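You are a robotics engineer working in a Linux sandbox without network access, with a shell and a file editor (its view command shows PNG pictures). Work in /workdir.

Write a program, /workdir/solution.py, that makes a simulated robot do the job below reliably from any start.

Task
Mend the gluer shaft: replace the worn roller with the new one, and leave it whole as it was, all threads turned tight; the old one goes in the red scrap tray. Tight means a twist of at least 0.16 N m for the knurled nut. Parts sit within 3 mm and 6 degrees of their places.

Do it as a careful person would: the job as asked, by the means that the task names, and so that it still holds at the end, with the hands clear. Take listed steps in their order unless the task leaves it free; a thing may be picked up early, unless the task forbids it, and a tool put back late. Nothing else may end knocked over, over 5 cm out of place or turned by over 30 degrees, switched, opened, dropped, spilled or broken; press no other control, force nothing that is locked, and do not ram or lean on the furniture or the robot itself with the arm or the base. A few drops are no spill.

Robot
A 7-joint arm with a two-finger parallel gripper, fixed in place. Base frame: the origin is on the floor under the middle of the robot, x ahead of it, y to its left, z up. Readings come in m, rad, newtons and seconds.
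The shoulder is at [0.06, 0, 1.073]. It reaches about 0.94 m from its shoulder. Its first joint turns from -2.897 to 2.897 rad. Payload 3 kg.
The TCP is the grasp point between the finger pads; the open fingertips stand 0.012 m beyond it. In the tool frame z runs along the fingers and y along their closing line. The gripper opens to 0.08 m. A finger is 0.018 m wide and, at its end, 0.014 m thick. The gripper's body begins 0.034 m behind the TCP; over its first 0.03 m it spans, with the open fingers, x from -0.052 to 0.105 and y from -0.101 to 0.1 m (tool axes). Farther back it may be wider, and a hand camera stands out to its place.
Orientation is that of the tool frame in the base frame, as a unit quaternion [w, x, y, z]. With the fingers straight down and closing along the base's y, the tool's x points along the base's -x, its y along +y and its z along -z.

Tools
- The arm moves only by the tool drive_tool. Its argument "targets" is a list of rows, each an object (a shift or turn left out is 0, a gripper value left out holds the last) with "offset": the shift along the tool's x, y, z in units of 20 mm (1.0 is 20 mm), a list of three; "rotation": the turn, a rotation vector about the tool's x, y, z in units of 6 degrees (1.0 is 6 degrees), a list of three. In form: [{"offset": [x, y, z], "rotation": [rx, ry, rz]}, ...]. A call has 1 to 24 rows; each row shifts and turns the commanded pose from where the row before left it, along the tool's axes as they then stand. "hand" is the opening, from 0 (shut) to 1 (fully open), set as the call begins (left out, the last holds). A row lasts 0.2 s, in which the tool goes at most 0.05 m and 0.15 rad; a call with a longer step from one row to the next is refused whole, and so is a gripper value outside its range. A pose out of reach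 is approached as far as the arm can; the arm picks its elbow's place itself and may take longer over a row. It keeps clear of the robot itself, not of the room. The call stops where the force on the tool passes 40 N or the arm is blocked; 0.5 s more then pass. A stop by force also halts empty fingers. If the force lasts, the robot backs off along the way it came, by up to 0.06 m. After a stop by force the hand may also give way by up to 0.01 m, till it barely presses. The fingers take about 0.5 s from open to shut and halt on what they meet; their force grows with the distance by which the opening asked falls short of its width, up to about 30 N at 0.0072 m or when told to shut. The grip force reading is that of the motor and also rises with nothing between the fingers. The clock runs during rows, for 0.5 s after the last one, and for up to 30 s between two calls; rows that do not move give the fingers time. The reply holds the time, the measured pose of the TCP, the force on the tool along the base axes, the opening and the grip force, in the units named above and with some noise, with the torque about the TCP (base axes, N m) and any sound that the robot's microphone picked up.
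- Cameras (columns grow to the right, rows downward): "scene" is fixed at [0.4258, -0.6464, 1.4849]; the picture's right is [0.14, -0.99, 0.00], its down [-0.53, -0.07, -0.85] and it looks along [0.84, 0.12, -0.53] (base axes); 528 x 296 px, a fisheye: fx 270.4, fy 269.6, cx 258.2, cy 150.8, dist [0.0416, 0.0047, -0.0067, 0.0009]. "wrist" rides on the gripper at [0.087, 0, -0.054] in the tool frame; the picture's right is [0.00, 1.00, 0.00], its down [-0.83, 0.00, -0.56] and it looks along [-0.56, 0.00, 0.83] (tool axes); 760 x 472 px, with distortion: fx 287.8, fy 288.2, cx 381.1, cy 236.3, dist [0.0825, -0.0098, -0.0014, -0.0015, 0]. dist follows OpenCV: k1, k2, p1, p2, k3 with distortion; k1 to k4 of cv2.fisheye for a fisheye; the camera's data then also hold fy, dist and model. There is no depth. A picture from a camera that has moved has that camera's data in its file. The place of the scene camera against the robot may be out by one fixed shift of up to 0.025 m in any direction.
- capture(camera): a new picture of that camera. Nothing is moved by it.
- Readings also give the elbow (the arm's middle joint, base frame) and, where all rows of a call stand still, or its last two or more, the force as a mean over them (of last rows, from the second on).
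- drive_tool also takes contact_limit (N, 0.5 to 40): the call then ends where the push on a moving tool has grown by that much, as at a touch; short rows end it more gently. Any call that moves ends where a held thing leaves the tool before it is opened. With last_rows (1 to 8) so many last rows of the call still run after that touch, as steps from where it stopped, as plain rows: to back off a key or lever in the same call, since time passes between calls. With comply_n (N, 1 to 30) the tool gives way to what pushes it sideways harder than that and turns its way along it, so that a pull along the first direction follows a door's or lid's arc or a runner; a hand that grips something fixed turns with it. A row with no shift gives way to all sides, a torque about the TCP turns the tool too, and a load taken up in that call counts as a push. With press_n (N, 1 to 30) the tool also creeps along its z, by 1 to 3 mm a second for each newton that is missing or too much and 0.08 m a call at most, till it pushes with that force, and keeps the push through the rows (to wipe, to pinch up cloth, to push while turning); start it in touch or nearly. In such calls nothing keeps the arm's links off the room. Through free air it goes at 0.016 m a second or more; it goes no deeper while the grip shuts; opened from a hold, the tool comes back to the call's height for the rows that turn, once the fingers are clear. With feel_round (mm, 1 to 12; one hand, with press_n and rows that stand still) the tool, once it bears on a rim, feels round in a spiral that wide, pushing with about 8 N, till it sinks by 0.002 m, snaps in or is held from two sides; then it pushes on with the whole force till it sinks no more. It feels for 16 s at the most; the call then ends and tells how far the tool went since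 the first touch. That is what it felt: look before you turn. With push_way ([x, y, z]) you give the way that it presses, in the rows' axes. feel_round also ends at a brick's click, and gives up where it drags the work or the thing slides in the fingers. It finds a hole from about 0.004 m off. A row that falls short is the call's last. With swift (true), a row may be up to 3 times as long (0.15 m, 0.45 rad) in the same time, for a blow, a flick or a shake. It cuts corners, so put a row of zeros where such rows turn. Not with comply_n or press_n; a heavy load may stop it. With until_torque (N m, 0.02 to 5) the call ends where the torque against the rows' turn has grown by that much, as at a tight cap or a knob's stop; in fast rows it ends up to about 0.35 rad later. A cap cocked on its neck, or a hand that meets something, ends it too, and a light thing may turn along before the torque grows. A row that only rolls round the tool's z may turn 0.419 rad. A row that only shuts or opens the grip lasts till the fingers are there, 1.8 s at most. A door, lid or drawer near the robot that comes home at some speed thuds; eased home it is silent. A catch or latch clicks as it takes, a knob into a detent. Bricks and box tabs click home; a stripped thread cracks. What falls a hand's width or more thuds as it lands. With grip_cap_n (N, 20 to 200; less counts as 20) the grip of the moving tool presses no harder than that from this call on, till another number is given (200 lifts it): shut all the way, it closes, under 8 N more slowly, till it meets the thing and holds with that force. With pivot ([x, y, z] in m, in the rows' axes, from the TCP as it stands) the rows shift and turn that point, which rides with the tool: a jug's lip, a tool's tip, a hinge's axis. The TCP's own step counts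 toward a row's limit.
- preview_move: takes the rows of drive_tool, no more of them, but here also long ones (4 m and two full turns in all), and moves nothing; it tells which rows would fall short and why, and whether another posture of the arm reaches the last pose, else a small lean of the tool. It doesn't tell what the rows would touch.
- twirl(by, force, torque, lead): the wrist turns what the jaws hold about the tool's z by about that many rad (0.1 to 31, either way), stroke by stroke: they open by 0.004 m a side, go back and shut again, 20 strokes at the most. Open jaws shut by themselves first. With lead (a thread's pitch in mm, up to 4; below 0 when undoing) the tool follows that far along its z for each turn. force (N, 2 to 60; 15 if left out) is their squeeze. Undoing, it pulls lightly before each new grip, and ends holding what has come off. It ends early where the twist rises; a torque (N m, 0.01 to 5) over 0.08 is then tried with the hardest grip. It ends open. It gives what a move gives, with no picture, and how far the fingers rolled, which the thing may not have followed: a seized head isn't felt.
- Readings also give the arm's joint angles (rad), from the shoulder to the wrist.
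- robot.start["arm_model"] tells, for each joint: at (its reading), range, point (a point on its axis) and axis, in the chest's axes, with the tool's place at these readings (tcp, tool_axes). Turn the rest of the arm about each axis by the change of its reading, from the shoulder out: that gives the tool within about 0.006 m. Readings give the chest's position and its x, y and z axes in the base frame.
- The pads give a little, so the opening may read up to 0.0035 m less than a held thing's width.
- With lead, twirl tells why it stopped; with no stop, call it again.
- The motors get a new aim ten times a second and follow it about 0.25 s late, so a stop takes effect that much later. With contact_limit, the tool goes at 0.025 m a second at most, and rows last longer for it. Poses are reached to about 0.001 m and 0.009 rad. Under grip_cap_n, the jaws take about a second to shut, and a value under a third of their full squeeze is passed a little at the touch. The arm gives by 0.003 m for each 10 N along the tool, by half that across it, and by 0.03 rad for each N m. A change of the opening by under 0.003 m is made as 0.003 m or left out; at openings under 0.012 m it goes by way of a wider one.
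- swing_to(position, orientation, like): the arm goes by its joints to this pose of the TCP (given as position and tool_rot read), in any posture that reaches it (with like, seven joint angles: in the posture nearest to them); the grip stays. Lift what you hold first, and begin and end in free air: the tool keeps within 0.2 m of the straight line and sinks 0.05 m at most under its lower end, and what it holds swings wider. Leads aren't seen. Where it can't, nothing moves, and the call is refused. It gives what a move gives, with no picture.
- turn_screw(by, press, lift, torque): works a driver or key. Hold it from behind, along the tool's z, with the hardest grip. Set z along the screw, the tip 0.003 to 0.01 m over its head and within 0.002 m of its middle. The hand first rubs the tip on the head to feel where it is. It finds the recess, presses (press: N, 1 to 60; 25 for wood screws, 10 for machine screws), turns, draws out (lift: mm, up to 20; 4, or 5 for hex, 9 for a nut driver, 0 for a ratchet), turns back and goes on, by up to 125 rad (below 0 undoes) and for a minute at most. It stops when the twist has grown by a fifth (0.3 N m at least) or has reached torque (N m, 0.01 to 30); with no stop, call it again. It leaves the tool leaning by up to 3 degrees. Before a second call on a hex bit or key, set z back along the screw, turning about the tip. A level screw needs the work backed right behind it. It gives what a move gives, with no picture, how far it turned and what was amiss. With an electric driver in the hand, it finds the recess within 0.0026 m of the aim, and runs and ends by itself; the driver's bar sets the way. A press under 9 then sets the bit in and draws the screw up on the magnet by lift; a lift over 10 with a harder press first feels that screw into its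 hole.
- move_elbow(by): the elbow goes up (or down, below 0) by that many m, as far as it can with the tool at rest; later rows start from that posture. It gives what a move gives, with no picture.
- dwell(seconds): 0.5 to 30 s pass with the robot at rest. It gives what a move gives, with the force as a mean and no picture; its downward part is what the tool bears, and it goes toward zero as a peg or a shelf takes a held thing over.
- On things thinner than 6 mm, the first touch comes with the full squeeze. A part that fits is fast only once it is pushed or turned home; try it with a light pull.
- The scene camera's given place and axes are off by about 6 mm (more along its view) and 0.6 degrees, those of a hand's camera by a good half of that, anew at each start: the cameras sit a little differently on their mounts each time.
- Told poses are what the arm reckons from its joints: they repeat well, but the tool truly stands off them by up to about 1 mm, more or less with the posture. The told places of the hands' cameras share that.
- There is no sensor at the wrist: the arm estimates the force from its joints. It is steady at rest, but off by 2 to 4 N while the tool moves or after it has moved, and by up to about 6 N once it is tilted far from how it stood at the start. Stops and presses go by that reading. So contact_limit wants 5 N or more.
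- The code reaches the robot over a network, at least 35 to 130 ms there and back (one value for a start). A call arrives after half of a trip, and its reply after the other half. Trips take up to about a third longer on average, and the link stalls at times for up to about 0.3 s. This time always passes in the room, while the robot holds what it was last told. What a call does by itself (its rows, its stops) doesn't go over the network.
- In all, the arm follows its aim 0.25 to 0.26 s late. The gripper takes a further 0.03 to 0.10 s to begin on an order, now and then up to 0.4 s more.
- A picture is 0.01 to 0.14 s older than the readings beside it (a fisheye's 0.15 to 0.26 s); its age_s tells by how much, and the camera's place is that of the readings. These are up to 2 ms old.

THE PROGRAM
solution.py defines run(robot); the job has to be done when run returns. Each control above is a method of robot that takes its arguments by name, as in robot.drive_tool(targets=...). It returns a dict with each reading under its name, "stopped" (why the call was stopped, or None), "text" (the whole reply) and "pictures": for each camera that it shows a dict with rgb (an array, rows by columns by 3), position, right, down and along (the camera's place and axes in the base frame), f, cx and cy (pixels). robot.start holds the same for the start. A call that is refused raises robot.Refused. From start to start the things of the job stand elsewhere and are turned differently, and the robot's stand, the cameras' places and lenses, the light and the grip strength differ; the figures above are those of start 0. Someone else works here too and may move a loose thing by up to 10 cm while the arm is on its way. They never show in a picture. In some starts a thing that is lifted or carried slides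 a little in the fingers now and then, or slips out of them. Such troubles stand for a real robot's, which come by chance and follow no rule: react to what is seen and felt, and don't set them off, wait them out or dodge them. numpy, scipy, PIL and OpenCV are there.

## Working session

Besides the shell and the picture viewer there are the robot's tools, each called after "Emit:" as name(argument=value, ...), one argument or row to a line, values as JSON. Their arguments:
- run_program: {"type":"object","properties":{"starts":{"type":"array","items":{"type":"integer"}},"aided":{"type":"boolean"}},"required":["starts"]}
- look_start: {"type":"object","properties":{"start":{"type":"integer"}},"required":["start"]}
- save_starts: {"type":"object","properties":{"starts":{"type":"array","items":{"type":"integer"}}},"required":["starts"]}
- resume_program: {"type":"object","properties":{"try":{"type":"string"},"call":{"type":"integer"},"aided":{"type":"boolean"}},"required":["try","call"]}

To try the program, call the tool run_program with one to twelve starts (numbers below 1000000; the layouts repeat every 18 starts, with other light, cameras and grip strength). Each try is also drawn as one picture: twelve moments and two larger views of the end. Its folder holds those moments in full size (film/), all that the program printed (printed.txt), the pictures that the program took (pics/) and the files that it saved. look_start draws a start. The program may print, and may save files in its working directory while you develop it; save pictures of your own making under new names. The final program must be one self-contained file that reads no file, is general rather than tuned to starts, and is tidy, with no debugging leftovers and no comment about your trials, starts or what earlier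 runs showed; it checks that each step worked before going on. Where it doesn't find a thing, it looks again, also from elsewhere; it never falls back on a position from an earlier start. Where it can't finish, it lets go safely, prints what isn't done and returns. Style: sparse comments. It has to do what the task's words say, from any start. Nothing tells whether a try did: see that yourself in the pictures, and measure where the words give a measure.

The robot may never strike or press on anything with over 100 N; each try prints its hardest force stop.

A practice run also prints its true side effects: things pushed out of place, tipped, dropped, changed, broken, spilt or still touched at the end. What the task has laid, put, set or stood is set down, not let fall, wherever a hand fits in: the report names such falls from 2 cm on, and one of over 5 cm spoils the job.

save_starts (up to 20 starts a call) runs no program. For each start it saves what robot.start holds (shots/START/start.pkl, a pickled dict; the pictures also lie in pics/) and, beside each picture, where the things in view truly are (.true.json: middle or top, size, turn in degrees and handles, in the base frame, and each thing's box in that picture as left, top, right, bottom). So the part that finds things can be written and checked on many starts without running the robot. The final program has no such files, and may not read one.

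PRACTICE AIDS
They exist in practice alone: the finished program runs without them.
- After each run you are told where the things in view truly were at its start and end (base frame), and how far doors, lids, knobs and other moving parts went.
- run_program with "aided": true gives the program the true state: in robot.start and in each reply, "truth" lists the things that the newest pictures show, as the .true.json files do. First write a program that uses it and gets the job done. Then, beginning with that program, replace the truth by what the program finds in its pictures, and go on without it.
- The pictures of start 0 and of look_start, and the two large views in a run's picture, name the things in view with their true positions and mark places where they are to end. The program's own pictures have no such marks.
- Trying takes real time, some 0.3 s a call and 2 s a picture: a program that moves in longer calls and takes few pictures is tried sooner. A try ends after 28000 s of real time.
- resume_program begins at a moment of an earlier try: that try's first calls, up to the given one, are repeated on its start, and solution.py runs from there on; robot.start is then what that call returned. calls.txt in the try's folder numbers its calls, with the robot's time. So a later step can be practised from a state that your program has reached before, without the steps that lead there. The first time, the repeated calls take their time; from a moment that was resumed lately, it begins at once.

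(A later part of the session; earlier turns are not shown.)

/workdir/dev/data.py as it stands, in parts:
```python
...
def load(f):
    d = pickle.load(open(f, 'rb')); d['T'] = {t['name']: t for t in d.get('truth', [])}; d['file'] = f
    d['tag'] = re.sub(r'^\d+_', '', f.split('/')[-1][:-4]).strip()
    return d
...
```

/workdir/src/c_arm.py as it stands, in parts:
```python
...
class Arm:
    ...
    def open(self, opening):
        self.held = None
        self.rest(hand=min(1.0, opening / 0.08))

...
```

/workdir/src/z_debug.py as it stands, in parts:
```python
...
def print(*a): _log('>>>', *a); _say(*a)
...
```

```bash
cd /workdir; head -50 runs/023_start52/log.txt | cut -c1-330
```

```text
#1 0.8 survey.open.rest n=1 {'hand': 1.0} p=[-0.1328, 0.3491, 1.1748] F=[0.0, 0.0, 0.0] Tz=0.0 w=0.0799 g=0.1 q3=0.787  
REFUSED swing_to survey.square it found no way there; nothing moved
#2 3.4 survey.square n=10  p=[-0.0698, 0.3714, 1.1692] F=[-1.8, -1.1, 0.8] Tz=0.02 w=0.0799 g=0.1 q3=0.866  ["out of reach, approached as far as the arm can: row 3 (row 3: the arm would meet the robot's body; short by 0.019 m and 0.087 rad)"]
#3 SHOT 1 survey.look_past_fingers.look
      find_stand None (0.0s)
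REFUSED swing_to survey.square it found no way there; nothing moved
#4 4.5 survey.square n=10  p=[-0.0698, 0.3714, 1.1691] F=[-2.0, -1.4, 0.8] Tz=0.09 w=0.0799 g=0.1 q3=0.867  ["out of reach, approached as far as the arm can: row 1 (row 1: the arm would meet the robot's body; short by 0.039 m and 0.07 rad)"]
#5 SHOT 2 survey.look_past_fingers.look
      find_stand None (0.0s)
REFUSED swing_to survey.square it found no way there; nothing moved
#6 8.1 survey.square n=11  p=[-0.0634, 0.4322, 1.153] F=[-0.5, -0.6, -0.1] Tz=0.16 w=0.0799 g=0.0 q3=0.925  
#7 SHOT 3 survey.look_past_fingers.look
      find_stand [0.1805 0.6639 0.765 ] (0.1s)
#8 9.3 survey n=7  p=[-0.0321, 0.4481, 1.1521] F=[-0.2, 0.2, 0.4] Tz=0.32 w=0.0799 g=0.1 q3=0.927  ["out of reach, approached as far as the arm can: row 2 (row 2: the arm would meet the robot's body; short by 0.036 m and 0.07 rad)"]
#9 10.2 survey n=6  p=[-0.0313, 0.4488, 1.152] F=[-0.4, -0.4, 0.6] Tz=0.23 w=0.0799 g=0.1 q3=0.929  ["out of reach, approached as far as the arm can: row 1 (row 1: the arm would meet the robot's body; short by 0.034 m and 0.07 rad)"]
>>> Trying again: the arm was held up on its way.
#10 12.4 recover.rest n=8  p=[-0.0313, 0.4488, 1.1521] F=[-0.4, -0.4, 0.5] Tz=0.22 w=0.0799 g=0.1 q3=0.929  
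#11 13.2 recover.open.rest n=1 {'hand': 1.0} p=[-0.0313, 0.4488, 1.1521] F=[-0.4, -0.4, 0.5] Tz=0.23 w=0.0799 g=0.0 q3=0.929  
#12 14.1 survey.open.rest n=1 {'hand': 1.0} p=[-0.0313, 0.4488, 1.1521] F=[-0.4, -0.4, 0.5] Tz=0.23 w=0.0799 g=0.0 q3=0.929  
REFUSED swing_to survey.square it found no way there; nothing moved
#13 15.0 survey.square n=5  p=[-0.0291, 0.4487, 1.1523] F=[-0.9, -0.4, 0.8] Tz=0.17 w=0.0799 g=0.0 q3=0.929  ["out of reach, approached as far as the arm can: row 1 (row 1: the arm would meet the robot's body; short by 0.032 m and 0.07 rad)"]
#14 SHOT 4 survey.look_past_fingers.look
      find_stand [0.1828 0.6679 0.7629] (0.1s)
#15 16.1 survey n=6  p=[-0.0279, 0.4494, 1.1521] F=[-1.0, -0.1, 1.0] Tz=0.06 w=0.0799 g=0.1 q3=0.929  ["out of reach, approached as far as the arm can: row 1 (row 1: the arm would meet the robot's body; short by 0.034 m and 0.07 rad)"]
#16 16.9 survey n=6  p=[-0.0279, 0.4494, 1.1521] F=[-1.0, -0.1, 1.0] Tz=0.06 w=0.0799 g=0.0 q3=0.929  ["out of reach, approached as far as the arm can: row 1 (row 1: the arm would meet the robot's body; short by 0.036 m and 0.07 rad)"]
>>> Trying again: the arm was held up on its way.
#17 19.2 recover.rest n=8  p=[-0.0279, 0.4494, 1.1521] F=[-1.0, -0.2, 1.0] Tz=0.06 w=0.0799 g=0.0 q3=0.929  
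#18 20.0 recover.open.rest n=1 {'hand': 1.0} p=[-0.0279, 0.4494, 1.1521] F=[-1.0, -0.1, 0.9] Tz=0.06 w=0.0799 g=0.1 q3=0.93  
#19 20.8 survey.open.rest n=1 {'hand': 1.0} p=[-0.0279, 0.4494, 1.1521] F=[-0.9, -0.2, 0.9] Tz=0.06 w=0.0799 g=0.1 q3=0.929  
REFUSED swing_to survey.square it found no way there; nothing moved
#20 21.8 survey.square n=5  p=[-0.0279, 0.4494, 1.1521] F=[-0.9, -0.1, 1.0] Tz=0.05 w=0.0799 g=0.0 q3=0.929  ["out of reach, approached as far as the arm can: row 1 (row 1: the arm would meet the robot's body; short by 0.033 m and 0.07 rad)"]
#21 SHOT 5 survey.look_past_fingers.look
      find_stand [0.1825 0.6674 0.7631] (0.1s)
#22 22.9 survey n=6  p=[-0.0279, 0.4494, 1.1521] F=[-0.9, -0.2, 1.0] Tz=0.06 w=0.0799 g=0.2 q3=0.929  ["out of reach, approached as far as the arm can: row 1 (row 1: the arm would meet the robot's body; short by 0.036 m and 0.07 rad)"]
#23 23.7 survey n=6  p=[-0.0279, 0.4494, 1.1521] F=[-0.9, -0.1, 0.9] Tz=0.06 w=0.0799 g=0.1 q3=0.929  ["out of reach, approached as far as the arm can: row 1 (row 1: the arm would meet the robot's body; short by 0.036 m and 0.07 rad)"]
>>> Trying again: the arm was held up on its way.
#24 26.0 recover.rest n=8  p=[-0.0279, 0.4494, 1.1521] F=[-1.0, -0.2, 1.0] Tz=0.06 w=0.0799 g=0.0 q3=0.93  
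#25 26.8 recover.open.rest n=1 {'hand': 1.0} p=[-0.0279, 0.4494, 1.1521] F=[-1.0, -0.2, 0.9] Tz=0.06 w=0.0799 g=0.1 q3=0.929  
#26 27.6 survey.open.rest n=1 {'hand': 1.0} p=[-0.0279, 0.4494, 1.1521] F=[-1.0, -0.1, 1.0] Tz=0.06 w=0.0799 g=0.0 q3=0.93  
REFUSED swing_to survey.square it found no way there; nothing moved
#27 28.6 survey.square n=5  p=[-0.0279, 0.4494, 1.1521] F=[-1.0, -0.1, 1.0] Tz=0.07 w=0.0799 g=0.1 q3=0.929  ["out of reach, approached as far as the arm can: row 1 (row 1: the arm would meet the robot's body; short by 0.033 m and 0.07 rad)"]
#28 SHOT 6 survey.look_past_fingers.look
      find_stand [0.185  0.6715 0.7591] (0.1s)
#29 29.7 survey n=6  p=[-0.0279, 0.4494, 1.1521] F=[-1.0, -0.1, 1.0] Tz=0.06 w=0.0799 g=0.1 q3=0.929  ["out of reach, approached as far as the arm can: row 1 (row 1: the arm would meet the robot's body; short by 0.036 m and 0.07 rad)"]
#30 30.5 survey n=6  p=[-0.0279, 0.4494, 1.1521] F=[-1.0, -0.1, 1.0] Tz=0.06 w=0.0799 g=0.1 q3=0.93  ["out of reach, approached as far as the arm can: row 1 (row 1: the arm would meet the robot's body; short by 0.036 m and 0.07 rad)"]
>>> Trying again: the arm was held up on its way.
#31 32.7 recover.rest n=8  p=[-0.0279, 0.4494, 1.1521] F=[-1.0, -0.1, 0.9] Tz=0.06 w=0.0799 g=0.0 q3=0.929  
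#32 33.5 recover.open.rest n=1 {'hand': 1.0} p=[-0.0279, 0.4494, 1.1521] F=[-1.0, -0.2, 0.9] Tz=0.06 w=0.0799 g=0.1 q3=0.929  
#33 34.4 survey.open.rest n=1 {'hand': 1.0} p=[-0.0279, 0.4494, 1.1521] F=[-1.0, -0.2, 0.9] Tz=0.06 w=0.0799 g=0.2 q3=0.929  
REFUSED swing_to survey.square it found no way there; nothing moved
```

```bash
cd /workdir; grep -n "Trying again" runs/023_start51/log.txt | cut -c1-200; grep -n -A40 "turn_nut_over" runs/023_start51/log.txt | head -90 | cut -c1-280
```

```text
230:>>> Trying again: the knurled nut slipped out of the fingers.
307:>>> Trying again: the arm was held up on its way.
333:>>> Trying again: there is no room for the knurled nut.
359:>>> Trying again: there is no room for the knurled nut.
385:>>> Trying again: there is no room for the knurled nut.
411:>>> Trying again: there is no room for the knurled nut.
437:>>> Trying again: there is no room for the knurled nut.
463:>>> Trying again: there is no room for the knurled nut.
489:>>> Trying again: there is no room for the knurled nut.
515:>>> Trying again: there is no room for the knurled nut.
296:#223 326.5 refit.turn_nut_over.over_shaft.travel.rise n=2  p=[0.4753, 0.5479, 0.93] F=[0.1, 0.2, -0.8] Tz=-0.03 w=0.0555 g=0.1 q3=0.03  
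297:#225 327.3 refit.turn_nut_over.over_shaft.travel n=1  p=[0.4774, 0.5491, 0.9301] F=[0.5, 0.1, -0.3] Tz=0.04 w=0.0555 g=0.1 q3=0.03  
298:#226 328.1 refit.turn_nut_over.over_shaft.square n=0  p=[0.4773, 0.5491, 0.9301] F=[0.6, 0.1, -0.3] Tz=0.02 w=0.0555 g=0.1 q3=0.03  
299:#227 329.0 refit.turn_nut_over.over_shaft.open.rest n=1 {'hand': 0.75} p=[0.4773, 0.5491, 0.9301] F=[0.6, 0.1, -0.3] Tz=0.03 w=0.0595 g=0.2 q3=0.03  
300:#229 332.6 refit.turn_nut_over.travel n=15  p=[0.4804, 0.544, 1.0108] F=[0.4, 2.6, -3.4] Tz=0.2 w=0.0595 g=0.0 q3=1.281  
301:#231 333.9 refit.turn_nut_over n=3  p=[0.4811, 0.5446, 0.9] F=[-0.1, -0.2, -1.2] Tz=0.04 w=0.0595 g=0.0 q3=1.161  
302:#232 336.8 refit.turn_nut_over.lift_off.grip.feel n=12 {'contact_limit': 8} p=[0.4814, 0.5437, 0.876] F=[0.3, 0.1, -2.0] Tz=-0.03 w=0.0595 g=0.1 q3=1.138  
303:#233 338.7 refit.turn_nut_over.lift_off.grip.shut_on.rest n=1 {'hand': 0.0, 'grip_cap_n': 200} p=[0.4813, 0.5437, 0.8761] F=[-0.2, 1.9, -2.5] Tz=0.13 w=0.0382 g=43.2 q3=1.136  
304:#234 340.2 refit.turn_nut_over.lift_off.feel n=5 {'contact_limit': 10} p=[0.4812, 0.5437, 0.8843] F=[1.0, 0.9, -3.8] Tz=0.24 w=0.0382 g=42.5 q3=1.145  
305:#235 341.2 refit.turn_nut_over.lift_off n=2 {'comply_n': 4} p=[0.481, 0.5438, 0.8975] F=[0.7, 0.3, -3.0] Tz=0.06 w=0.0382 g=42.8 q3=1.159  
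306:#236 342.1 refit.turn_nut_over.lift_off n=1  p=[0.4814, 0.5446, 0.9303] F=[-0.6, 0.4, -3.6] Tz=0.0 w=0.0283 g=0.1 q3=1.192 STOP stopped in row 1: the held thing left the tool; the commanded pose is  
307->>> Trying again: the arm was held up on its way.
308-      approach knurled nut [0.3014 0.5862 0.7543] None
309-      approach knurled nut [0.3014 0.5114 0.7543] None
310-      approach knurled nut [0.3131 0.4756 0.7543] None
311-      approach knurled nut [0.2975 0.5488 0.7543] None
312-      approach knurled nut [0.3319 0.443  0.7543] None
313-      approach knurled nut [0.3571 0.415  0.7543] None
314-      approach knurled nut [0.3131 0.622  0.7543] None
315-      approach knurled nut [0.3875 0.3929 0.7543] None
316-      approach knurled nut [0.4587 0.3698 0.7543] None
317-      approach knurled nut [0.3562 0.4606 0.7543] None
318-      approach knurled nut [0.2857 0.6342 0.7543] None
319-      approach knurled nut [0.2675 0.5488 0.7543] None
320-      approach knurled nut [0.2857 0.4634 0.7543] None
321-      approach knurled nut [0.2721 0.5925 0.7543] None
322-      approach knurled nut [0.2721 0.5052 0.7543] None
323-      approach knurled nut [0.3076 0.4254 0.7543] None
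324-      approach knurled nut [0.3725 0.3669 0.7543] None
325-      approach knurled nut [0.4126 0.3491 0.7543] None
326-      approach knurled nut [0.4556 0.34   0.7543] None
327-      approach knurled nut [0.3275 0.5488 0.7543] None
328-      approach knurled nut [0.337  0.3928 0.7543] None
329-      approach knurled nut [0.3405 0.6098 0.7543] None
330-      approach knurled nut [0.3308 0.58   0.7543] None
331-      approach knurled nut [0.3308 0.5176 0.7543] None
332-      approach knurled nut [0.3405 0.4878 0.7543] None
333->>> Trying again: there is no room for the knurled nut.
334-      approach knurled nut [0.3014 0.5862 0.7543] None
335-      approach knurled nut [0.3014 0.5114 0.7543] None
336-      approach knurled nut [0.3131 0.4756 0.7543] None
337-      approach knurled nut [0.2975 0.5488 0.7543] None
338-      approach knurled nut [0.3319 0.443  0.7543] None
339-      approach knurled nut [0.3571 0.415  0.7543] None
340-      approach knurled nut [0.3131 0.622  0.7543] None
341-      approach knurled nut [0.3875 0.3929 0.7543] None
342-      approach knurled nut [0.4587 0.3698 0.7543] None
343-      approach knurled nut [0.3562 0.4606 0.7543] None
344-      approach knurled nut [0.2857 0.6342 0.7543] None
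345-      approach knurled nut [0.2675 0.5488 0.7543] None
346-      approach knurled nut [0.2857 0.4634 0.7543] None
```

```bash
cd /workdir; cat src/b_vision.py
```

```text
# ---------------------------------------------------------------- seeing

class View:
    """A wrist picture. Its tones are brightness and the two colour values, all against the wood."""

    def __init__(self, picture, wood=None, mount=np.zeros(6)):
        self.lens = picture
        self.remount(mount)
        rgb = picture['rgb'].astype(np.float32)
        log = np.log(cv2.GaussianBlur(rgb, (0, 0), 0.7) + 4)
        self.wood = self.commonest_brown(log) if wood is None else wood
        log -= self.wood
        self.rgb = cv2.GaussianBlur(rgb, (0, 0), 0.6) / np.exp(self.wood)
        self.tones = np.dstack([log[..., 1], log[..., 0] - log[..., 1], log[..., 2] - log[..., 1]])
        self.open = np.ones(rgb.shape[:2], np.float32)

    @staticmethod
    def commonest_brown(log):
        log = log[::4, ::4].reshape(-1, 3)
        colour = log[:, ::2] - log[:, 1:2]
        middle = np.array([0.2, -0.27])
        for reach in 0.2, 0.12, 0.07, 0.07:
            distance = np.linalg.norm(colour - middle, axis=1)
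            near = distance <= max(reach, distance.min())
            middle = np.median(colour[near], 0)
        return (np.median(log[near, 1]) + np.array([middle[0], 0, middle[1]])).astype(np.float32)

    def remount(self, mount):
        axes = np.array([self.lens['right'], self.lens['down'], self.lens['along']]).T
        self.eye = self.lens['position'] + axes @ mount[:3]
        self.axes = axes @ turned(mount[3:])

    def project(self, points):
        local = (points - self.eye) @ self.axes
        depth = np.maximum(local[..., 2], 1e-3)
        x, y = np.clip(local[..., 0] / depth, -2, 2), np.clip(local[..., 1] / depth, -2, 2)
        k1, k2, p1, p2 = self.lens['dist'][:4]
        r2 = x * x + y * y
        gain = 1 + k1 * r2 + k2 * r2 * r2
        u = x * gain + 2 * p1 * x * y + p2 * (r2 + 2 * x * x)
        v = y * gain + 2 * p2 * x * y + p1 * (r2 + 2 * y * y)
        return np.stack([self.lens['cx'] + self.lens['f'] * u, self.lens['cy'] + self.lens['fy'] * v], -1)

    def on_level(self, pixel, z):
        matrix = np.array([[self.lens['f'], 0, self.lens['cx']], [0, self.lens['fy'], self.lens['cy']], [0, 0, 1]])
        ray = self.axes @ np.append(cv2.undistortPoints(np.float64([[pixel]]), matrix, self.lens['dist']), 1)
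        return self.eye + ray * (z - self.eye[2]) / min(ray[2], -0.05)

    def hull(self, points):
        return cv2.convexHull(self.project(points).round().astype(np.int32))

    def hide(self, points):
        outline = self.hull(points)
        cv2.fillConvexPoly(self.open, outline, 0)
        cv2.polylines(self.open, [outline], True, 0, 12)

    @staticmethod
    def read(image, pixels):
        grid = pixels.astype(np.float32).reshape(len(pixels), -1, 2)
        return cv2.remap(image, grid, None, cv2.INTER_LINEAR).reshape(pixels.shape[:-1] + image.shape[2:])

    def sample(self, points):
        pixels = self.project(points)
        return self.read(self.tones, pixels), self.read(self.open, pixels) > 0.99

    def edges(self, points, outward, contrast, reach):
        """Near each point, the strongest drop of a mix of red, green and blue in the outward direction."""
        pixels = self.project(points)
        along = self.project(points + 1e-4 * np.cross(outward, UP)) - pixels
        normal = along[:, ::-1] * [1, -1] / np.maximum(np.linalg.norm(along, axis=1, keepdims=True), 1e-9)
        normal *= np.sign(((self.project(points + 1e-4 * outward) - pixels) * normal).sum(1, keepdims=True))
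        steps = np.arange(-reach - 1.5, reach + 1.6, 0.5)
        lines = pixels[:, None] + steps[:, None] * normal[:, None]
        profile = self.read(self.rgb, lines) @ np.array(contrast, float)
        drop = profile[:, :-4] - profile[:, 4:]
        best = np.argmax(drop[:, 1:-1] * np.exp(-0.3 * (steps[3:-3] / reach) ** 2), 1) + 1
        a, b, c = (drop[np.arange(len(best)), best + k] for k in (-1, 0, 1))
        shift = steps[best + 2] + 0.25 * (a - c) / np.minimum(a - 2 * b + c, -1e-6)
        found = (b > 0.04) & (b >= a) & (b >= c) & (self.read(self.open, lines)[np.arange(len(best)), best + 2] > 0.99)
        return found, (pixels + shift[:, None] * normal)[found], normal[found]


def like(tones, colour, spread):
    return np.exp(-((tones[..., 1] - colour[0]) ** 2 + (tones[..., 2] - colour[1]) ** 2) / (2 * spread ** 2))


def fit(model, start, doubt, reaches):
    """Move a model's outlines onto the edges in the pictures. Gives its values and the share of points that fit."""
    start, doubt = np.array(start, float), np.array(doubt, float)
    x = np.zeros(len(start))
    for reach in reaches:
        seen = [view.edges(points, outward, contrast, reach) for view, points, outward, contrast in model(start + x * doubt)]

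        def misfit(x):
            return np.concatenate([((view.project(points[found]) - pixels) * normal).sum(1)
                                   for (view, points, _, _), (found, pixels, normal) in zip(model(start + x * doubt), seen)])

        scale = max(0.4, reach / 5)

        def cost(x):
            miss = misfit(x)
            return np.concatenate([np.sign(miss) * scale * np.sqrt(np.log1p((miss / scale) ** 2)), 0.5 * x])

        x = least_squares(cost, x, diff_step=None, ftol=1e-4, xtol=1e-4, max_nfev=25).x
    return start + x * doubt, np.sum(np.abs(misfit(x)) < 1.2) / sum(len(found) for found, _, _ in seen)


def box_sides(centre, yaw, size):
    """Points along the four sides of a rectangle, and the outward direction at each."""
    side = np.repeat(np.arange(4), 20)
    outward, along = heading(yaw + side * TURN / 4), heading(yaw + (side + 1) * TURN / 4)
    half = np.array(size)[:, None]
    return centre + half[side % 2] * outward + np.tile(np.linspace(-0.8, 0.8, 20), 4)[:, None] * half[1 - side % 2] * along, outward


def rim_outline(view, part, top, axes=np.eye(3)):
    """A roller's hub, or the silhouette of the nut or sleeve."""
    outward = heading((np.arange(60) + 0.5) * TURN / 60) @ axes.T
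    if part.hexed:
        return view, top + part.face * outward, outward, (0, 0, 1)
    near = outward @ (view.eye - top) > part.face
    if part is NUT:
        return view, top + part.face * outward - np.outer(near, part.height * axes[:, 2]), outward, (0, 1, -1)
    return view, top + part.face * outward - np.outer(near, part.height * axes[:, 2]), outward, (-1, 0, 1)


def bore_outline(view, part, top, yaw, axes):
    angle = (np.arange(60) + 0.5) * TURN / 60
    normal = np.round(angle / (TURN / 6)) * TURN / 6 if part.hexed else angle
    rim = heading(angle + yaw) / np.cos(angle - normal)[:, None]
    return view, top + part.bore * rim @ axes.T, -heading(normal + yaw) @ axes.T, (0.4, 0.4, 0.2)


Face = namedtuple('Face', 'top yaw tilt share')
Place = namedtuple('Place', 'point yaw')


def fit_face(view, part, top, doubt_z=1e-5, doubt_tilt=1e-5):
    """Exact middle of a top face, the turn of its hexagon, its tilt, and how well it fits."""
    def model(x):
        axes = turned([x[4], x[5], 0])
        return [rim_outline(view, part, x[:3], axes), bore_outline(view, part, x[:3], x[3], axes)]

    angle = np.arange(72) * TURN / 72
    x = np.concatenate([top, [0, 0, 0]])
    for reaches in (5, 3), (3, 2):
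        ring = x[:3] + 1.08 * part.bore * heading(angle) @ turned([x[4], x[5], 0]).T
        x[3] = np.angle(view.sample(ring)[0][:, 0] @ np.exp(6j * angle)) / 6 if part.hexed else 0
        x, share = fit(model, x, [0.004, 0.004, doubt_z, 0.2, doubt_tilt, doubt_tilt], reaches)
    return Face(x[:3], x[3], np.array([x[4], x[5], 0]), share)


def band(image, inner, outer, pixel):
    """Mean of an image over a ring round each of its points."""
    span = np.arange(-int(outer / pixel), int(outer / pixel) + 1) * pixel
    radius = np.hypot(span, span[:, None])
    ring = ((radius >= inner) & (radius <= outer)).astype(np.float32)
    return cv2.filter2D(image.astype(np.float32), -1, ring / ring.sum(), borderType=cv2.BORDER_CONSTANT)


def level_grid(centre, half, pixel):
    span = np.arange(-half, half + pixel / 2, pixel)
    return centre + np.stack(np.broadcast_arrays(span, span[:, None], 0), -1)


def face_scores(view, part, grid, pixel):
    """How much each point of a level grid looks like the middle of the part's top face, up to 1."""
    tones, clear = view.sample(grid)
    inner, outer = part.bore * (1.16 if part.hexed else 1) + 0.001, part.face - 0.001
    face = like(tones, NUT.colour, 0.2) if part is NUT else like(tones, PALE, 0.13)
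    bright = band(tones[..., 0], inner, outer, pixel)
    rough = np.sqrt(np.maximum(band(tones[..., 0] ** 2, inner, outer, pixel) - bright ** 2, 0))
    step = bright - band(tones[..., 0], 0, part.bore - 0.0015, pixel)
    score = band(face * clear, inner, outer, pixel) * np.clip(step / (0.25 + 2 * rough), 0, 1)
    if part.hexed:
        tyre = band((tones[..., 1] > 0.07) * clear, part.face + 0.0015, part.radius - 0.001, pixel)
        return score * np.clip(2 * tyre - 0.4, 0, 1)
    beyond = band(face * (tones[..., 0] > bright - 0.25), part.face + 0.0012, part.face + 0.0035, pixel)
    tyre = band(tones[..., 1] > 0.12, 0.0215, 0.027, pixel) if part is SLEEVE else 0
    return score * np.clip(1.5 - 1.6 * beyond, 0, 1) * np.clip(1.6 - 1.6 * tyre, 0, 1)


def blotchy(view, top):
    """Whether a roller's tyre is patchy with wear, not of one even colour."""
    tones, clear = view.sample(np.array([circle(top, radius, 72) for radius in (0.0215, 0.023, 0.0245)]))
    bright = tones[..., 0].mean(0)
    patches = np.abs(bright - sum(np.roll(bright, k) for k in range(-6, 7)) / 13)[clear.all(0)]
    return len(patches) > 0 and np.median(patches) > 0.02


def likely_tops(view, part, centre, half, least, possible=lambda points: True):
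    grid = level_grid(centre, half + 0.03, 0.002)
    score = face_scores(view, part, grid, 0.002) * (apart(grid, centre) <= 1.42 * half) * possible(grid)
    tops = []
    while len(tops) < 3 and score.max() > least:
        tops.append(grid[np.unravel_index(np.argmax(score), score.shape)])
        score *= apart(grid, tops[-1]) > 0.02
    return tops


def find_standing(view, part, centre, half, possible):
    """The top face of a part that stands on the bench within half of centre, or None."""
    best = None
    for top in likely_tops(view, part, centre + part.height * UP, half, 0.15, possible):
        close = np.linalg.norm(top - view.eye) < 0.17
        face = fit_face(view, part, top, 0.003 if close else 1e-5, 0.03 if close else 1e-5)
        if part.hexed and blotchy(view, face.top) != (part is WORN):
            continue
        match = face_scores(view, part, level_grid(face.top, 0.03, 0.001), 0.001)[29:32, 29:32].max()
        if match * face.share > (best.share if best else 0.3):
            best = face._replace(share=match * face.share)
    return best


def find_held(view, part, top):
    """The top face of the part in the fingers, which should be near top, or None."""
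    faces = [fit_face(view, part, start, 0.005, 0.1) for start in [top] + likely_tops(view, part, top, 0.016, 0.05)]
    best = max(faces, key=lambda face: face.share)
    return best if best.share > 0.45 else None


def find_on_shaft(view, part, foot):
    """How far over its seat the part sits as the topmost one on the shaft, or None."""
    def model(top):
        rim = rim_outline(view, part, top)
        if part is not SLEEVE:
            return [rim]
        bore = bore_outline(view, part, top, 0, np.eye(3))
        far = rim[2] @ (view.eye - top) < 0
        return [(view, rim[1][far], rim[2][far], rim[3]), (view, bore[1][~far], bore[2][~far], bore[3])]

    seated = foot + (part.seat + part.height) * UP
    best = (0.3 if part is NUT else 0.5), None
    for gap in np.arange(0, SHAFT_TIP - part.seat + 0.002, 0.003):
        face = view.sample(circle(seated + gap * UP, part.face - 0.003))[0]
        if like(face, NUT.colour if part is NUT else PALE, 0.25).mean() < 0.45:
            continue
        top, share = fit(model, seated + gap * UP, [0.0004, 0.0004, 0.003], (6, 3, 2))
        if part.hexed:
            share *= np.mean(view.sample(circle(top, 0.023))[0][:, 1] > 0.07)
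        if share > best[0] and apart(top, foot) < 0.003 and top[2] > seated[2] - 0.003:
            best = share, top[2] - seated[2]
    return best[1]


def blobs(mask, least, most=8):
    count, labels, stats, middles = cv2.connectedComponentsWithStats(mask.astype(np.uint8))
    order = sorted(range(1, count), key=lambda k: -stats[k, cv2.CC_STAT_AREA])
    return [(middles[k], labels == k) for k in order[:most] if stats[k, cv2.CC_STAT_AREA] >= least]


def find_lying(view, part, bench, possible):
    """A part on its side, or None. Its top is given as if it stood upright round its middle; its yaw is its axis."""
    def outline(middle, yaw):
        ring = circle(0, part.radius, 20)[:, :2] @ [heading(yaw + TURN / 4), UP]
        ends = [middle + ring + side * part.height * heading(yaw) for side in (-0.5, 0.5)]
        return cv2.convexHull(view.project(np.vstack(ends)).astype(np.float32))

    def centroid(polygon):
        moments = cv2.moments(polygon)
        return np.array([moments['m10'], moments['m01']]) / max(moments['m00'], 1e-6)

    rivals = [like(view.tones, colour, 1) for colour in (WOOD, RED, BLUE, PALE, NUT.colour) if colour != part.colour]
    mask = np.uint8(view.open * like(view.tones, part.colour, 1) > np.max(rivals, 0) - 0.005)
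    mask = cv2.morphologyEx(cv2.morphologyEx(mask, cv2.MORPH_OPEN, np.ones((3, 3))), cv2.MORPH_CLOSE, np.ones((5, 5)))
    best = None
    for _, blob in blobs(mask, 120, 30):
        shape = cv2.convexHull(cv2.findNonZero(blob.astype(np.uint8))).astype(np.float32)
        middle = view.on_level(centroid(shape), bench + part.radius)
        if apart(middle, view.eye) > 0.3 or not possible(middle):
            continue
        for yaw in np.arange(0, TURN / 2, 0.06):
            shifted = view.on_level(2 * centroid(shape) - centroid(outline(middle, yaw)), middle[2])
            model = outline(shifted, yaw)
            common = cv2.intersectConvexConvex(shape, model)[0]
            share = common / (cv2.contourArea(shape) + cv2.contourArea(model) - common)
            if share > (best.share if best else 0.83):
                best = Face(shifted + part.height / 2 * UP, yaw, TURN / 4 * heading(yaw + TURN / 4), share)
    return best


def find_stand(view):
    """Foot of the shaft: under a yellow nut, a blue plate of the right size with wood all round it."""
    best = 0.15, None
    for pixel, _ in blobs(like(view.tones, NUT.colour, 0.2) * view.open > 0.6, 40):
        for drop in np.arange(0.08, 0.7, 0.004):
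            nut = view.on_level(pixel, view.eye[2] - drop)
            foot = nut - (NUT.seat + 0.011) * UP
            rings = [circle(nut, 0.014), circle(nut, 0.029), circle(foot + 0.01 * UP, 0.044), circle(foot, 0.095)]
            tones, clear = view.sample(np.array(rings))
            yellow = like(tones, NUT.colour, 0.25).mean(1)
            score = yellow[0] * (1 - yellow[1]) * (like(tones[2], BLUE, 0.25) * clear[2]).mean()
            score *= (like(tones[3], WOOD, 0.1) * clear[3]).mean()
            best = max(best, (score, foot), key=lambda pair: pair[0])
    return best[1]


def plate_yaw(views, foot):
    """The plate's long axis, from its two ears and its four corners."""
    angle = np.arange(120) * TURN / 120
    ears = square = 0
    for view in views:
        tones, clear = view.sample(np.array([circle(foot + 0.01 * UP, r, 120) for r in (0.06, 0.066)]))
        square += (like(tones, BLUE, 0.25) * clear).sum(0) @ np.exp(4j * angle)
        tones, clear = view.sample(np.array([circle(foot + 0.005 * UP, r, 120) for r in (0.06, 0.074)]))
        ears += (like(tones, PALE, 0.12) * (tones[..., 0] < 0) * clear).sum(0) @ np.exp(2j * angle)
    yaw = np.angle(-square) / 4
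    return yaw if (ears * np.exp(-2j * yaw)).real > 0 else yaw + TURN / 4


def calibrate(views, foot, yaw, doubt_z, reaches=(24, 14, 9, 5, 3, 2)):
    """Fit the shaft's foot, the plate's turn and the camera's error on its mount to views from several sides."""
    def in_sight(view):
        ray = (box_sides(foot, yaw, PLATE)[0] - view.eye)[:, :2]
        nearest = np.clip(ray @ (foot - view.eye)[:2] / (ray * ray).sum(1), 0, 1)
        return apart(view.eye[:2] + nearest[:, None] * ray, foot[:2]) > 0.034

    def model(x):
        points, outward = box_sides(x[:3] + PLATE[2] * UP, x[3], PLATE)
        outlines = []
        for view, seen in zip(views, sights):
            view.remount(x[4:])
            outlines.append((view, points[seen], outward[seen], (-1, 0, 1)))
            outlines.append(rim_outline(view, NUT, x[:3] + (NUT.seat + NUT.height) * UP))
        return outlines

    sights = [in_sight(view) for view in views]
    doubt = [0.01, 0.01, doubt_z, 0.1, 0.003, 0.003, 0.006, 0.005, 0.005, 0.005]
    x, share = fit(model, np.concatenate([foot, [yaw], np.zeros(6)]), doubt, reaches)
    model(x)
    return x[:3], x[3], x[4:], share


def find_tray(view, bench):
    def model(x):
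        points, outward = box_sides(at_height(x, bench), x[2], TRAY)
        far = ((view.eye - points) * outward).sum(1, keepdims=True) < 0
        return [(view, points + np.where(far, TRAY[2] * UP, 0.004 * UP - 0.001 * outward), outward, (1, -1, 0))]

    for pixel, blob in blobs((like(view.tones, RED, 0.22) > 0.5) & (view.tones[..., 1] > 0.42) & (view.open > 0), 300):
        grid = level_grid(view.on_level(pixel, bench + 0.015), 0.12, 0.002)
        inside = view.read(blob.astype(np.float32), view.project(grid)) > 0.5
        if inside.sum() < 1000:
            continue
        box = cv2.boxPoints(cv2.minAreaRect(np.float32(grid[inside][:, :2])))
        long = max(box[1] - box[0], box[2] - box[1], key=np.linalg.norm)
        x, share = fit(model, [*box.mean(0), np.arctan2(long[1], long[0])], [0.02, 0.02, 0.3], (12, 6, 4))
        if share > 0.4:
            return Place(at_height(x, bench), x[2])
    return None


def find_card(views, foot):
    """The middle of the instruction card's lower edge and the way that it leans, or None."""
    best = 25, None
    along, depth = np.arange(-0.55, 0.55, 0.005), np.arange(0.05, 0.5, 0.005)
    for angle in np.arange(0, TURN, 0.03):
        grid = foot + depth[:, None, None] * heading(angle) + along[:, None] * heading(angle + TURN / 4)
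        edge = 0
        for view in views:
            tones, clear = view.sample(grid)
            wood, paper = (like(tones, WOOD, 0.1) > 0.5) & clear, (like(tones, PALE, 0.08) > 0.5) & clear
            edge = edge + (wood[:-3] & paper[3:] & (tones[3:, :, 0] > tones[:-3, :, 0] + 0.25))
        row = np.argmax(edge.sum(1))
        if edge[row].sum() > best[0]:
            run = along[np.convolve(edge[row] > 0, np.ones(7), 'same') > 4]
            if len(run):
                middle = foot + depth[row + 1] * heading(angle) + (run[0] + run[-1]) / 2 * heading(angle + TURN / 4)
                best = edge[row].sum(), Place(middle, angle)
    return best[1]
```

```bash
cd /workdir; sed -n 108,145p runs/023_start39/log.txt | cut -c1-260; ls runs/023_start39; sed -n 100,112p runs/023_start39/calls.txt | cut -c1-400
```

```text
      find_held spacer sleeve [0.6342 0.1555 0.9381] tilt [0.3 0.2] share 0.86 err [-0.8 -0.5  0.1] yaw 0.0 truetilt 0 (0.1s)
#88 137.4 set_aside.park.set_down n=4  p=[0.6354, 0.1551, 0.7899] F=[0.4, -2.4, 1.1] Tz=-0.09 w=0.0319 g=34.8 q3=0.075  
#89 141.6 set_aside.park.set_down.feel n=18 {'contact_limit': 6} p=[0.6353, 0.1554, 0.7572] F=[-0.3, -1.6, 3.5] Tz=-0.01 w=0.0319 g=35.0 q3=0.065  
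#90 142.6 set_aside.park.set_down.open.rest n=1 {'hand': 0.65} p=[0.6354, 0.1554, 0.7558] F=[-0.6, -1.3, 0.4] Tz=0.11 w=0.0521 g=0.1 q3=0.065  
#91 144.4 set_aside.park.set_down.rise n=6  p=[0.6345, 0.155, 0.9302] F=[0.4, -0.3, -1.2] Tz=0.0 w=0.0521 g=0.1 q3=0.101  
#92 SHOT 13 set_aside.park.set_down.scan.look
      find_standing spacer sleeve [0.6354 0.1549 0.7656] share 0.72 err [-0.6 -1.1 -0.4] yaw 0.0 truetilt 0 (0.2s)
#94 147.3 scrap.free.gap.over_shaft.travel n=5  p=[0.7247, 0.001, 0.9307] F=[-0.6, -1.7, 0.7] Tz=-0.06 w=0.0521 g=0.2 q3=-0.014  
#95 148.9 scrap.free.gap.over_shaft.square n=0  p=[0.7245, -0.0002, 0.9296] F=[0.2, -0.7, -0.1] Tz=0.01 w=0.0521 g=0.1 q3=-0.014  
#96 149.8 scrap.free.gap.over_shaft.open.rest n=1 {'hand': 1.0} p=[0.7245, -0.0003, 0.9295] F=[0.0, -0.7, -0.2] Tz=0.02 w=0.0802 g=0.1 q3=-0.014  
#97 SHOT 14 scrap.free.gap.look
      find_on_shaft worn roller gap -0.04 true [0.725, 0.0, 0.829] -90.0 (0.2s)
#99 154.6 scrap.free.take_off._ap.approach.travel n=18  p=[0.7221, 0.002, 0.9297] F=[-0.5, -1.1, 1.9] Tz=0.13 w=0.0802 g=0.0 q3=-0.021  
      approach worn roller [ 0.7244 -0.0007  0.8395] turn 2.35 lean 0.73 open 0.076 room 0.0706 spare 0.207
#100 155.8 scrap.free.take_off n=2  p=[0.7213, 0.0025, 0.8842] F=[-1.2, 0.3, 1.6] Tz=0.17 w=0.0802 g=0.1 q3=-0.047  
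#101 161.2 scrap.free.take_off.lift_off.grip.feel n=24 {'contact_limit': 8} p=[0.722, 0.0016, 0.8366] F=[-0.6, 0.0, 2.0] Tz=0.24 w=0.0802 g=0.1 q3=-0.073  
#102 162.2 scrap.free.take_off.lift_off.grip.feel n=2 {'contact_limit': 8} p=[0.7222, 0.0018, 0.8332] F=[-1.1, 0.0, 1.6] Tz=0.18 w=0.0802 g=0.0 q3=-0.075  
#103 163.7 scrap.free.take_off.lift_off.grip.shut_on.rest n=1 {'hand': 0.0, 'grip_cap_n': 200} p=[0.7222, 0.0022, 0.8332] F=[-1.1, -0.1, 1.7] Tz=0.16 w=0.0551 g=34.9 q3=-0.073  
#104 165.2 scrap.free.take_off.lift_off n=9 {'comply_n': 4} p=[0.7224, 0.0022, 0.861] F=[-2.3, -0.6, 1.1] Tz=0.14 w=0.0551 g=34.4 q3=-0.061 STOP stopped in row 5: the force on the tool passed its limit at 40 N (the  
>>> Trying again: the arm was held up on its way.
#105 166.2 recover.rise n=3  p=[0.7223, 0.0026, 0.8729] F=[0.8, 1.2, 5.1] Tz=0.14 w=0.0551 g=34.9 q3=-0.051 STOP stopped in row 3: the force on the tool passed its limit at 51 N (the  
>>> Trying again: the arm was held up on its way.
#106 167.2 recover.rise n=2  p=[0.7216, 0.0042, 0.8902] F=[-2.2, 0.7, 3.7] Tz=0.3 w=0.0555 g=34.9 q3=-0.037 STOP stopped in row 2: the force on the tool passed its limit at 61 N (the  
>>> Trying again: the arm was held up on its way.
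#107 168.2 recover.rise n=2  p=[0.7209, 0.0021, 0.9216] F=[0.1, -0.8, -1.0] Tz=0.11 w=0.0551 g=34.2 q3=-0.01  
#108 169.0 recover.rise n=1  p=[0.7218, 0.0054, 0.9298] F=[-1.3, -1.2, -1.6] Tz=0.08 w=0.0551 g=34.0 q3=-0.009  
#110 171.0 scrap._ap.approach.travel n=5  p=[0.7744, -0.1554, 0.9306] F=[-0.8, -2.7, -0.2] Tz=0.27 w=0.0551 g=34.7 q3=0.34  
      approach worn roller [ 0.7789 -0.1552  0.7656] turn 3.25 lean 0.73 open 0.064 room 0.0021 spare 0.141
#112 172.5 scrap.sees_tray.travel n=4  p=[0.6516, -0.141, 0.9297] F=[-0.9, -2.0, 1.1] Tz=0.34 w=0.0551 g=34.2 q3=-0.454  
#113 SHOT 15 scrap.sees_tray.scan.look
      find_held worn roller [ 0.6558 -0.1421  0.9335] tilt [0.1 0.6] share 0.94 err [-0.2 -0.1  0.5] yaw -0.1 truetilt 1 (0.1s)
      find_tray [ 0.7782 -0.1556  0.7396] -77.4 true [0.779, -0.155, 0.752] (0.0s)
#115 174.6 scrap.travel n=4  p=[0.7754, -0.1555, 0.9298] F=[-2.1, -0.9, -0.5] Tz=0.22 w=0.0551 g=34.6 q3=0.398  
#116 176.2 scrap.set_down n=4  p=[0.7749, -0.1544, 0.7954] F=[-1.2, -1.6, -0.1] Tz=0.37 w=0.0551 g=34.4 q3=-0.393  
#117 180.3 scrap.set_down.feel n=18 {'contact_limit': 6} p=[0.7745, -0.1541, 0.7626] F=[-0.6, 0.3, 4.9] Tz=0.23 w=0.0551 g=34.3 q3=-0.447  
#118 181.3 scrap.set_down.open.rest n=1 {'hand': 0.8} p=[0.7745, -0.1543, 0.7605] F=[-0.2, 0.4, 2.1] Tz=0.26 w=0.0642 g=0.1 q3=-0.435  
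#119 183.1 scrap.set_down.rise n=6  p=[0.7734, -0.1545, 0.9305] F=[-1.8, -1.3, 0.7] Tz=0.28 w=0.0642 g=0.1 q3=0.414  
#120 SHOT 16 scrap.set_down.scan.look
01_survey.pkl
02_survey.pkl
03_survey.pkl
04_survey.pkl
05_survey.pkl
06_survey.pkl
07_set_aside.pkl
08_set_aside.pkl
09_set_aside.pkl
10_set_aside.pkl
11_set_aside.pkl
12_set_aside.pkl
13_set_aside.pkl
14_scrap.pkl
15_scrap.pkl
16_scrap.pkl
17_refit.pkl
18_refit.pkl
19_refit.pkl
20_refit.pkl
21_refit.pkl
22_refit.pkl
23_refit.pkl
24_refit.pkl
25_refit.pkl
26_refit.pkl
27_refit.pkl
28_refit.pkl
29_refit.pkl
30_tighten.pkl
31_tighten.pkl
32_tighten.pkl
33_tighten.pkl
34_tighten.pkl
35_tighten.pkl
36_tighten.pkl
37_check_tray.pkl
calls.txt
film
film.png
log.txt
pics
printed.txt
solution.py
100 155.8 s drive_tool
101 161.2 s drive_tool
102 162.2 s drive_tool
103 163.7 s drive_tool
104 165.2 s drive_tool
105 166.2 s drive_tool
106 167.2 s drive_tool
107 168.2 s drive_tool
108 169.0 s drive_tool
109 169.1 s preview_move
110 171.0 s drive_tool
111 171.1 s preview_move
112 172.5 s drive_tool
```

```bash
cd /workdir; cat runs/023_start39/printed.txt; ls runs/023_start39/film runs/023_start39/pics | head -60; python - <<'P'
import pickle,numpy as np
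np.set_printoptions(precision=3,suppress=True)
import glob
for s in range(18):
    for f in glob.glob(f'shots/{s}/start.pkl'):
        d=pickle.load(open(f,'rb')); print(s,d['position'],d['joint angles'],d['elbow'])
for f in glob.glob('shots/*/start.pkl'):
    s=int(f.split('/')[1])
    if s>17:
        d=pickle.load(open(f,'rb')); print(s,s%18,d['position'],d['joint angles'],d['elbow'])
P
```

```text
Trying again: the arm was held up on its way.
Trying again: the arm was held up on its way.
Trying again: the arm was held up on its way.
The new roller is on the shaft, the nut is tight and the worn roller is in the scrap tray.
runs/023_start39/film:
00_0s.png
01_25s.png
02_44s.png
03_69s.png
04_95s.png
05_116s.png
06_145s.png
07_173s.png
08_216s.png
09_271s.png
10_322s.png
11_380s.png

runs/023_start39/pics:
000_scene.json
000_scene.png
000_wrist.json
000_wrist.png
003_wrist.json
003_wrist.png
005_wrist.json
005_wrist.png
010_wrist.json
010_wrist.png
012_wrist.json
012_wrist.png
015_wrist.json
015_wrist.png
017_wrist.json
017_wrist.png
025_wrist.json
025_wrist.png
076_wrist.json
076_wrist.png
085_wrist.json
085_wrist.png
091_wrist.json
091_wrist.png
097_wrist.json
097_wrist.png
107_wrist.json
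107_wrist.png
113_wrist.json
113_wrist.png
119_wrist.json
119_wrist.png
138_wrist.json
138_wrist.png
146_wrist.json
146_wrist.png
151_wrist.json
151_wrist.png
154_wrist.json
154_wrist.png
162_wrist.json
162_wrist.png
166_wrist.json
166_wrist.png
174_wrist.json
0 [0.4566, 0.0209, 1.1118] [0.04, -0.494, 0.01, 2.459, 0.005, 1.176, 0.047] [-0.017, -0.002, 1.3899]
1 [0.1484, 0.3625, 1.1308] [1.332, -0.583, -0.002, 2.478, 0.0, 1.246, 1.332] [0.035, -0.1019, 1.382]
2 [0.5296, -0.1163, 1.1168] [-0.061, -0.227, -0.169, 2.199, -0.042, 1.166, -0.208] [0.0672, -0.0141, 1.3988]
3 [0.4364, 0.166, 1.1644] [0.386, -0.468, 0.024, 2.302, 0.012, 1.307, 0.405] [-0.0052, -0.024, 1.392]
4 [0.305, 0.4694, 1.0966] [1.054, -0.073, 0.035, 2.087, 0.002, 1.126, 1.087] [0.0869, 0.0531, 1.3942]
5 [0.2672, 0.4919, 1.1368] [1.161, -0.082, 0.01, 1.995, 0.002, 1.229, 1.173] [0.0822, 0.0521, 1.3949]
6 [0.4786, 0.2315, 1.1354] [0.48, -0.25, 0.023, 2.176, 0.005, 1.215, 0.501] [0.0611, 0.0029, 1.4]
7 [0.4358, 0.0355, 1.106] [0.087, -0.557, 0.007, 2.522, 0.003, 1.175, 0.093] [-0.0359, -0.0079, 1.3851]
8 [0.2778, 0.4035, 1.1422] [1.169, -0.314, -0.082, 2.222, -0.028, 1.234, 1.1] [0.059, -0.0211, 1.3989]
9 [0.3257, 0.3625, 1.136] [0.908, -0.339, 0.026, 2.264, 0.01, 1.218, 0.93] [0.0419, -0.0199, 1.3979]
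10 [0.1268, 0.4109, 1.1605] [1.353, -0.45, 0.047, 2.299, 0.023, 1.297, 1.389] [0.042, -0.0609, 1.3931]
11 [0.0453, 0.4426, 1.0941] [1.068, -0.382, 0.49, 2.363, 0.195, 1.126, 1.442] [0.0019, -0.0252, 1.393]
12 [0.4536, 0.1501, 1.1621] [0.309, -0.436, 0.047, 2.283, 0.021, 1.297, 0.347] [0.003, -0.0139, 1.394]
13 [0.5462, -0.0025, 1.1698] [0.0, -0.237, -0.005, 2.079, -0.002, 1.302, -0.005] [0.0661, -0.0001, 1.4001]
14 [0.5286, 0.1743, 1.14] [0.351, -0.183, 0.005, 2.098, -0.002, 1.232, 0.358] [0.082, 0.008, 1.399]
15 [0.3537, 0.1694, 1.0955] [0.482, -0.684, 0.035, 2.639, 0.024, 1.187, 0.501] [-0.0619, -0.0609, 1.3698]
16 [0.3662, 0.3185, 1.1252] [0.796, -0.358, 0.009, 2.309, 0.003, 1.19, 0.803] [0.036, -0.0229, 1.3981]
17 [0.4419, 0.0783, 1.0829] [0.182, -0.497, 0.019, 2.538, 0.01, 1.101, 0.194] [-0.0168, -0.012, 1.3899]
83 11 [0.146, 0.5358, 1.1065] [1.393, -0.04, 0.017, 2.025, 0.002, 1.155, 1.41] [0.0711, 0.069, 1.392]
70 16 [0.115, 0.4185, 1.1642] [1.299, -0.438, 0.12, 2.274, 0.052, 1.304, 1.393] [0.0351, -0.0551, 1.3941]
65 11 [0.1376, 0.3633, 1.0888] [1.339, -0.564, 0.019, 2.574, 0.01, 1.133, 1.351] [0.036, -0.0958, 1.3841]
29 11 [0.3898, 0.1291, 1.0914] [0.379, -0.627, -0.005, 2.611, -0.003, 1.157, 0.375] [-0.05, -0.044, 1.3769]
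52 16 [-0.1328, 0.349, 1.1748] [0.998, -0.81, 0.787, 2.276, 0.538, 1.511, 1.569] [-0.091, -0.127, 1.3328]
47 11 [0.4424, 0.1918, 1.1556] [0.426, -0.414, 0.033, 2.279, 0.014, 1.276, 0.452] [0.0121, -0.0189, 1.396]
88 16 [-0.1047, 0.4142, 1.0977] [1.693, -0.339, 0.236, 2.351, 0.086, 1.122, 1.878] [0.0441, -0.0311, 1.3978]
34 16 [-0.0693, 0.4396, 1.1176] [1.173, -0.377, 0.614, 2.271, 0.23, 1.192, 1.667] [-0.0049, -0.0309, 1.3922]
```

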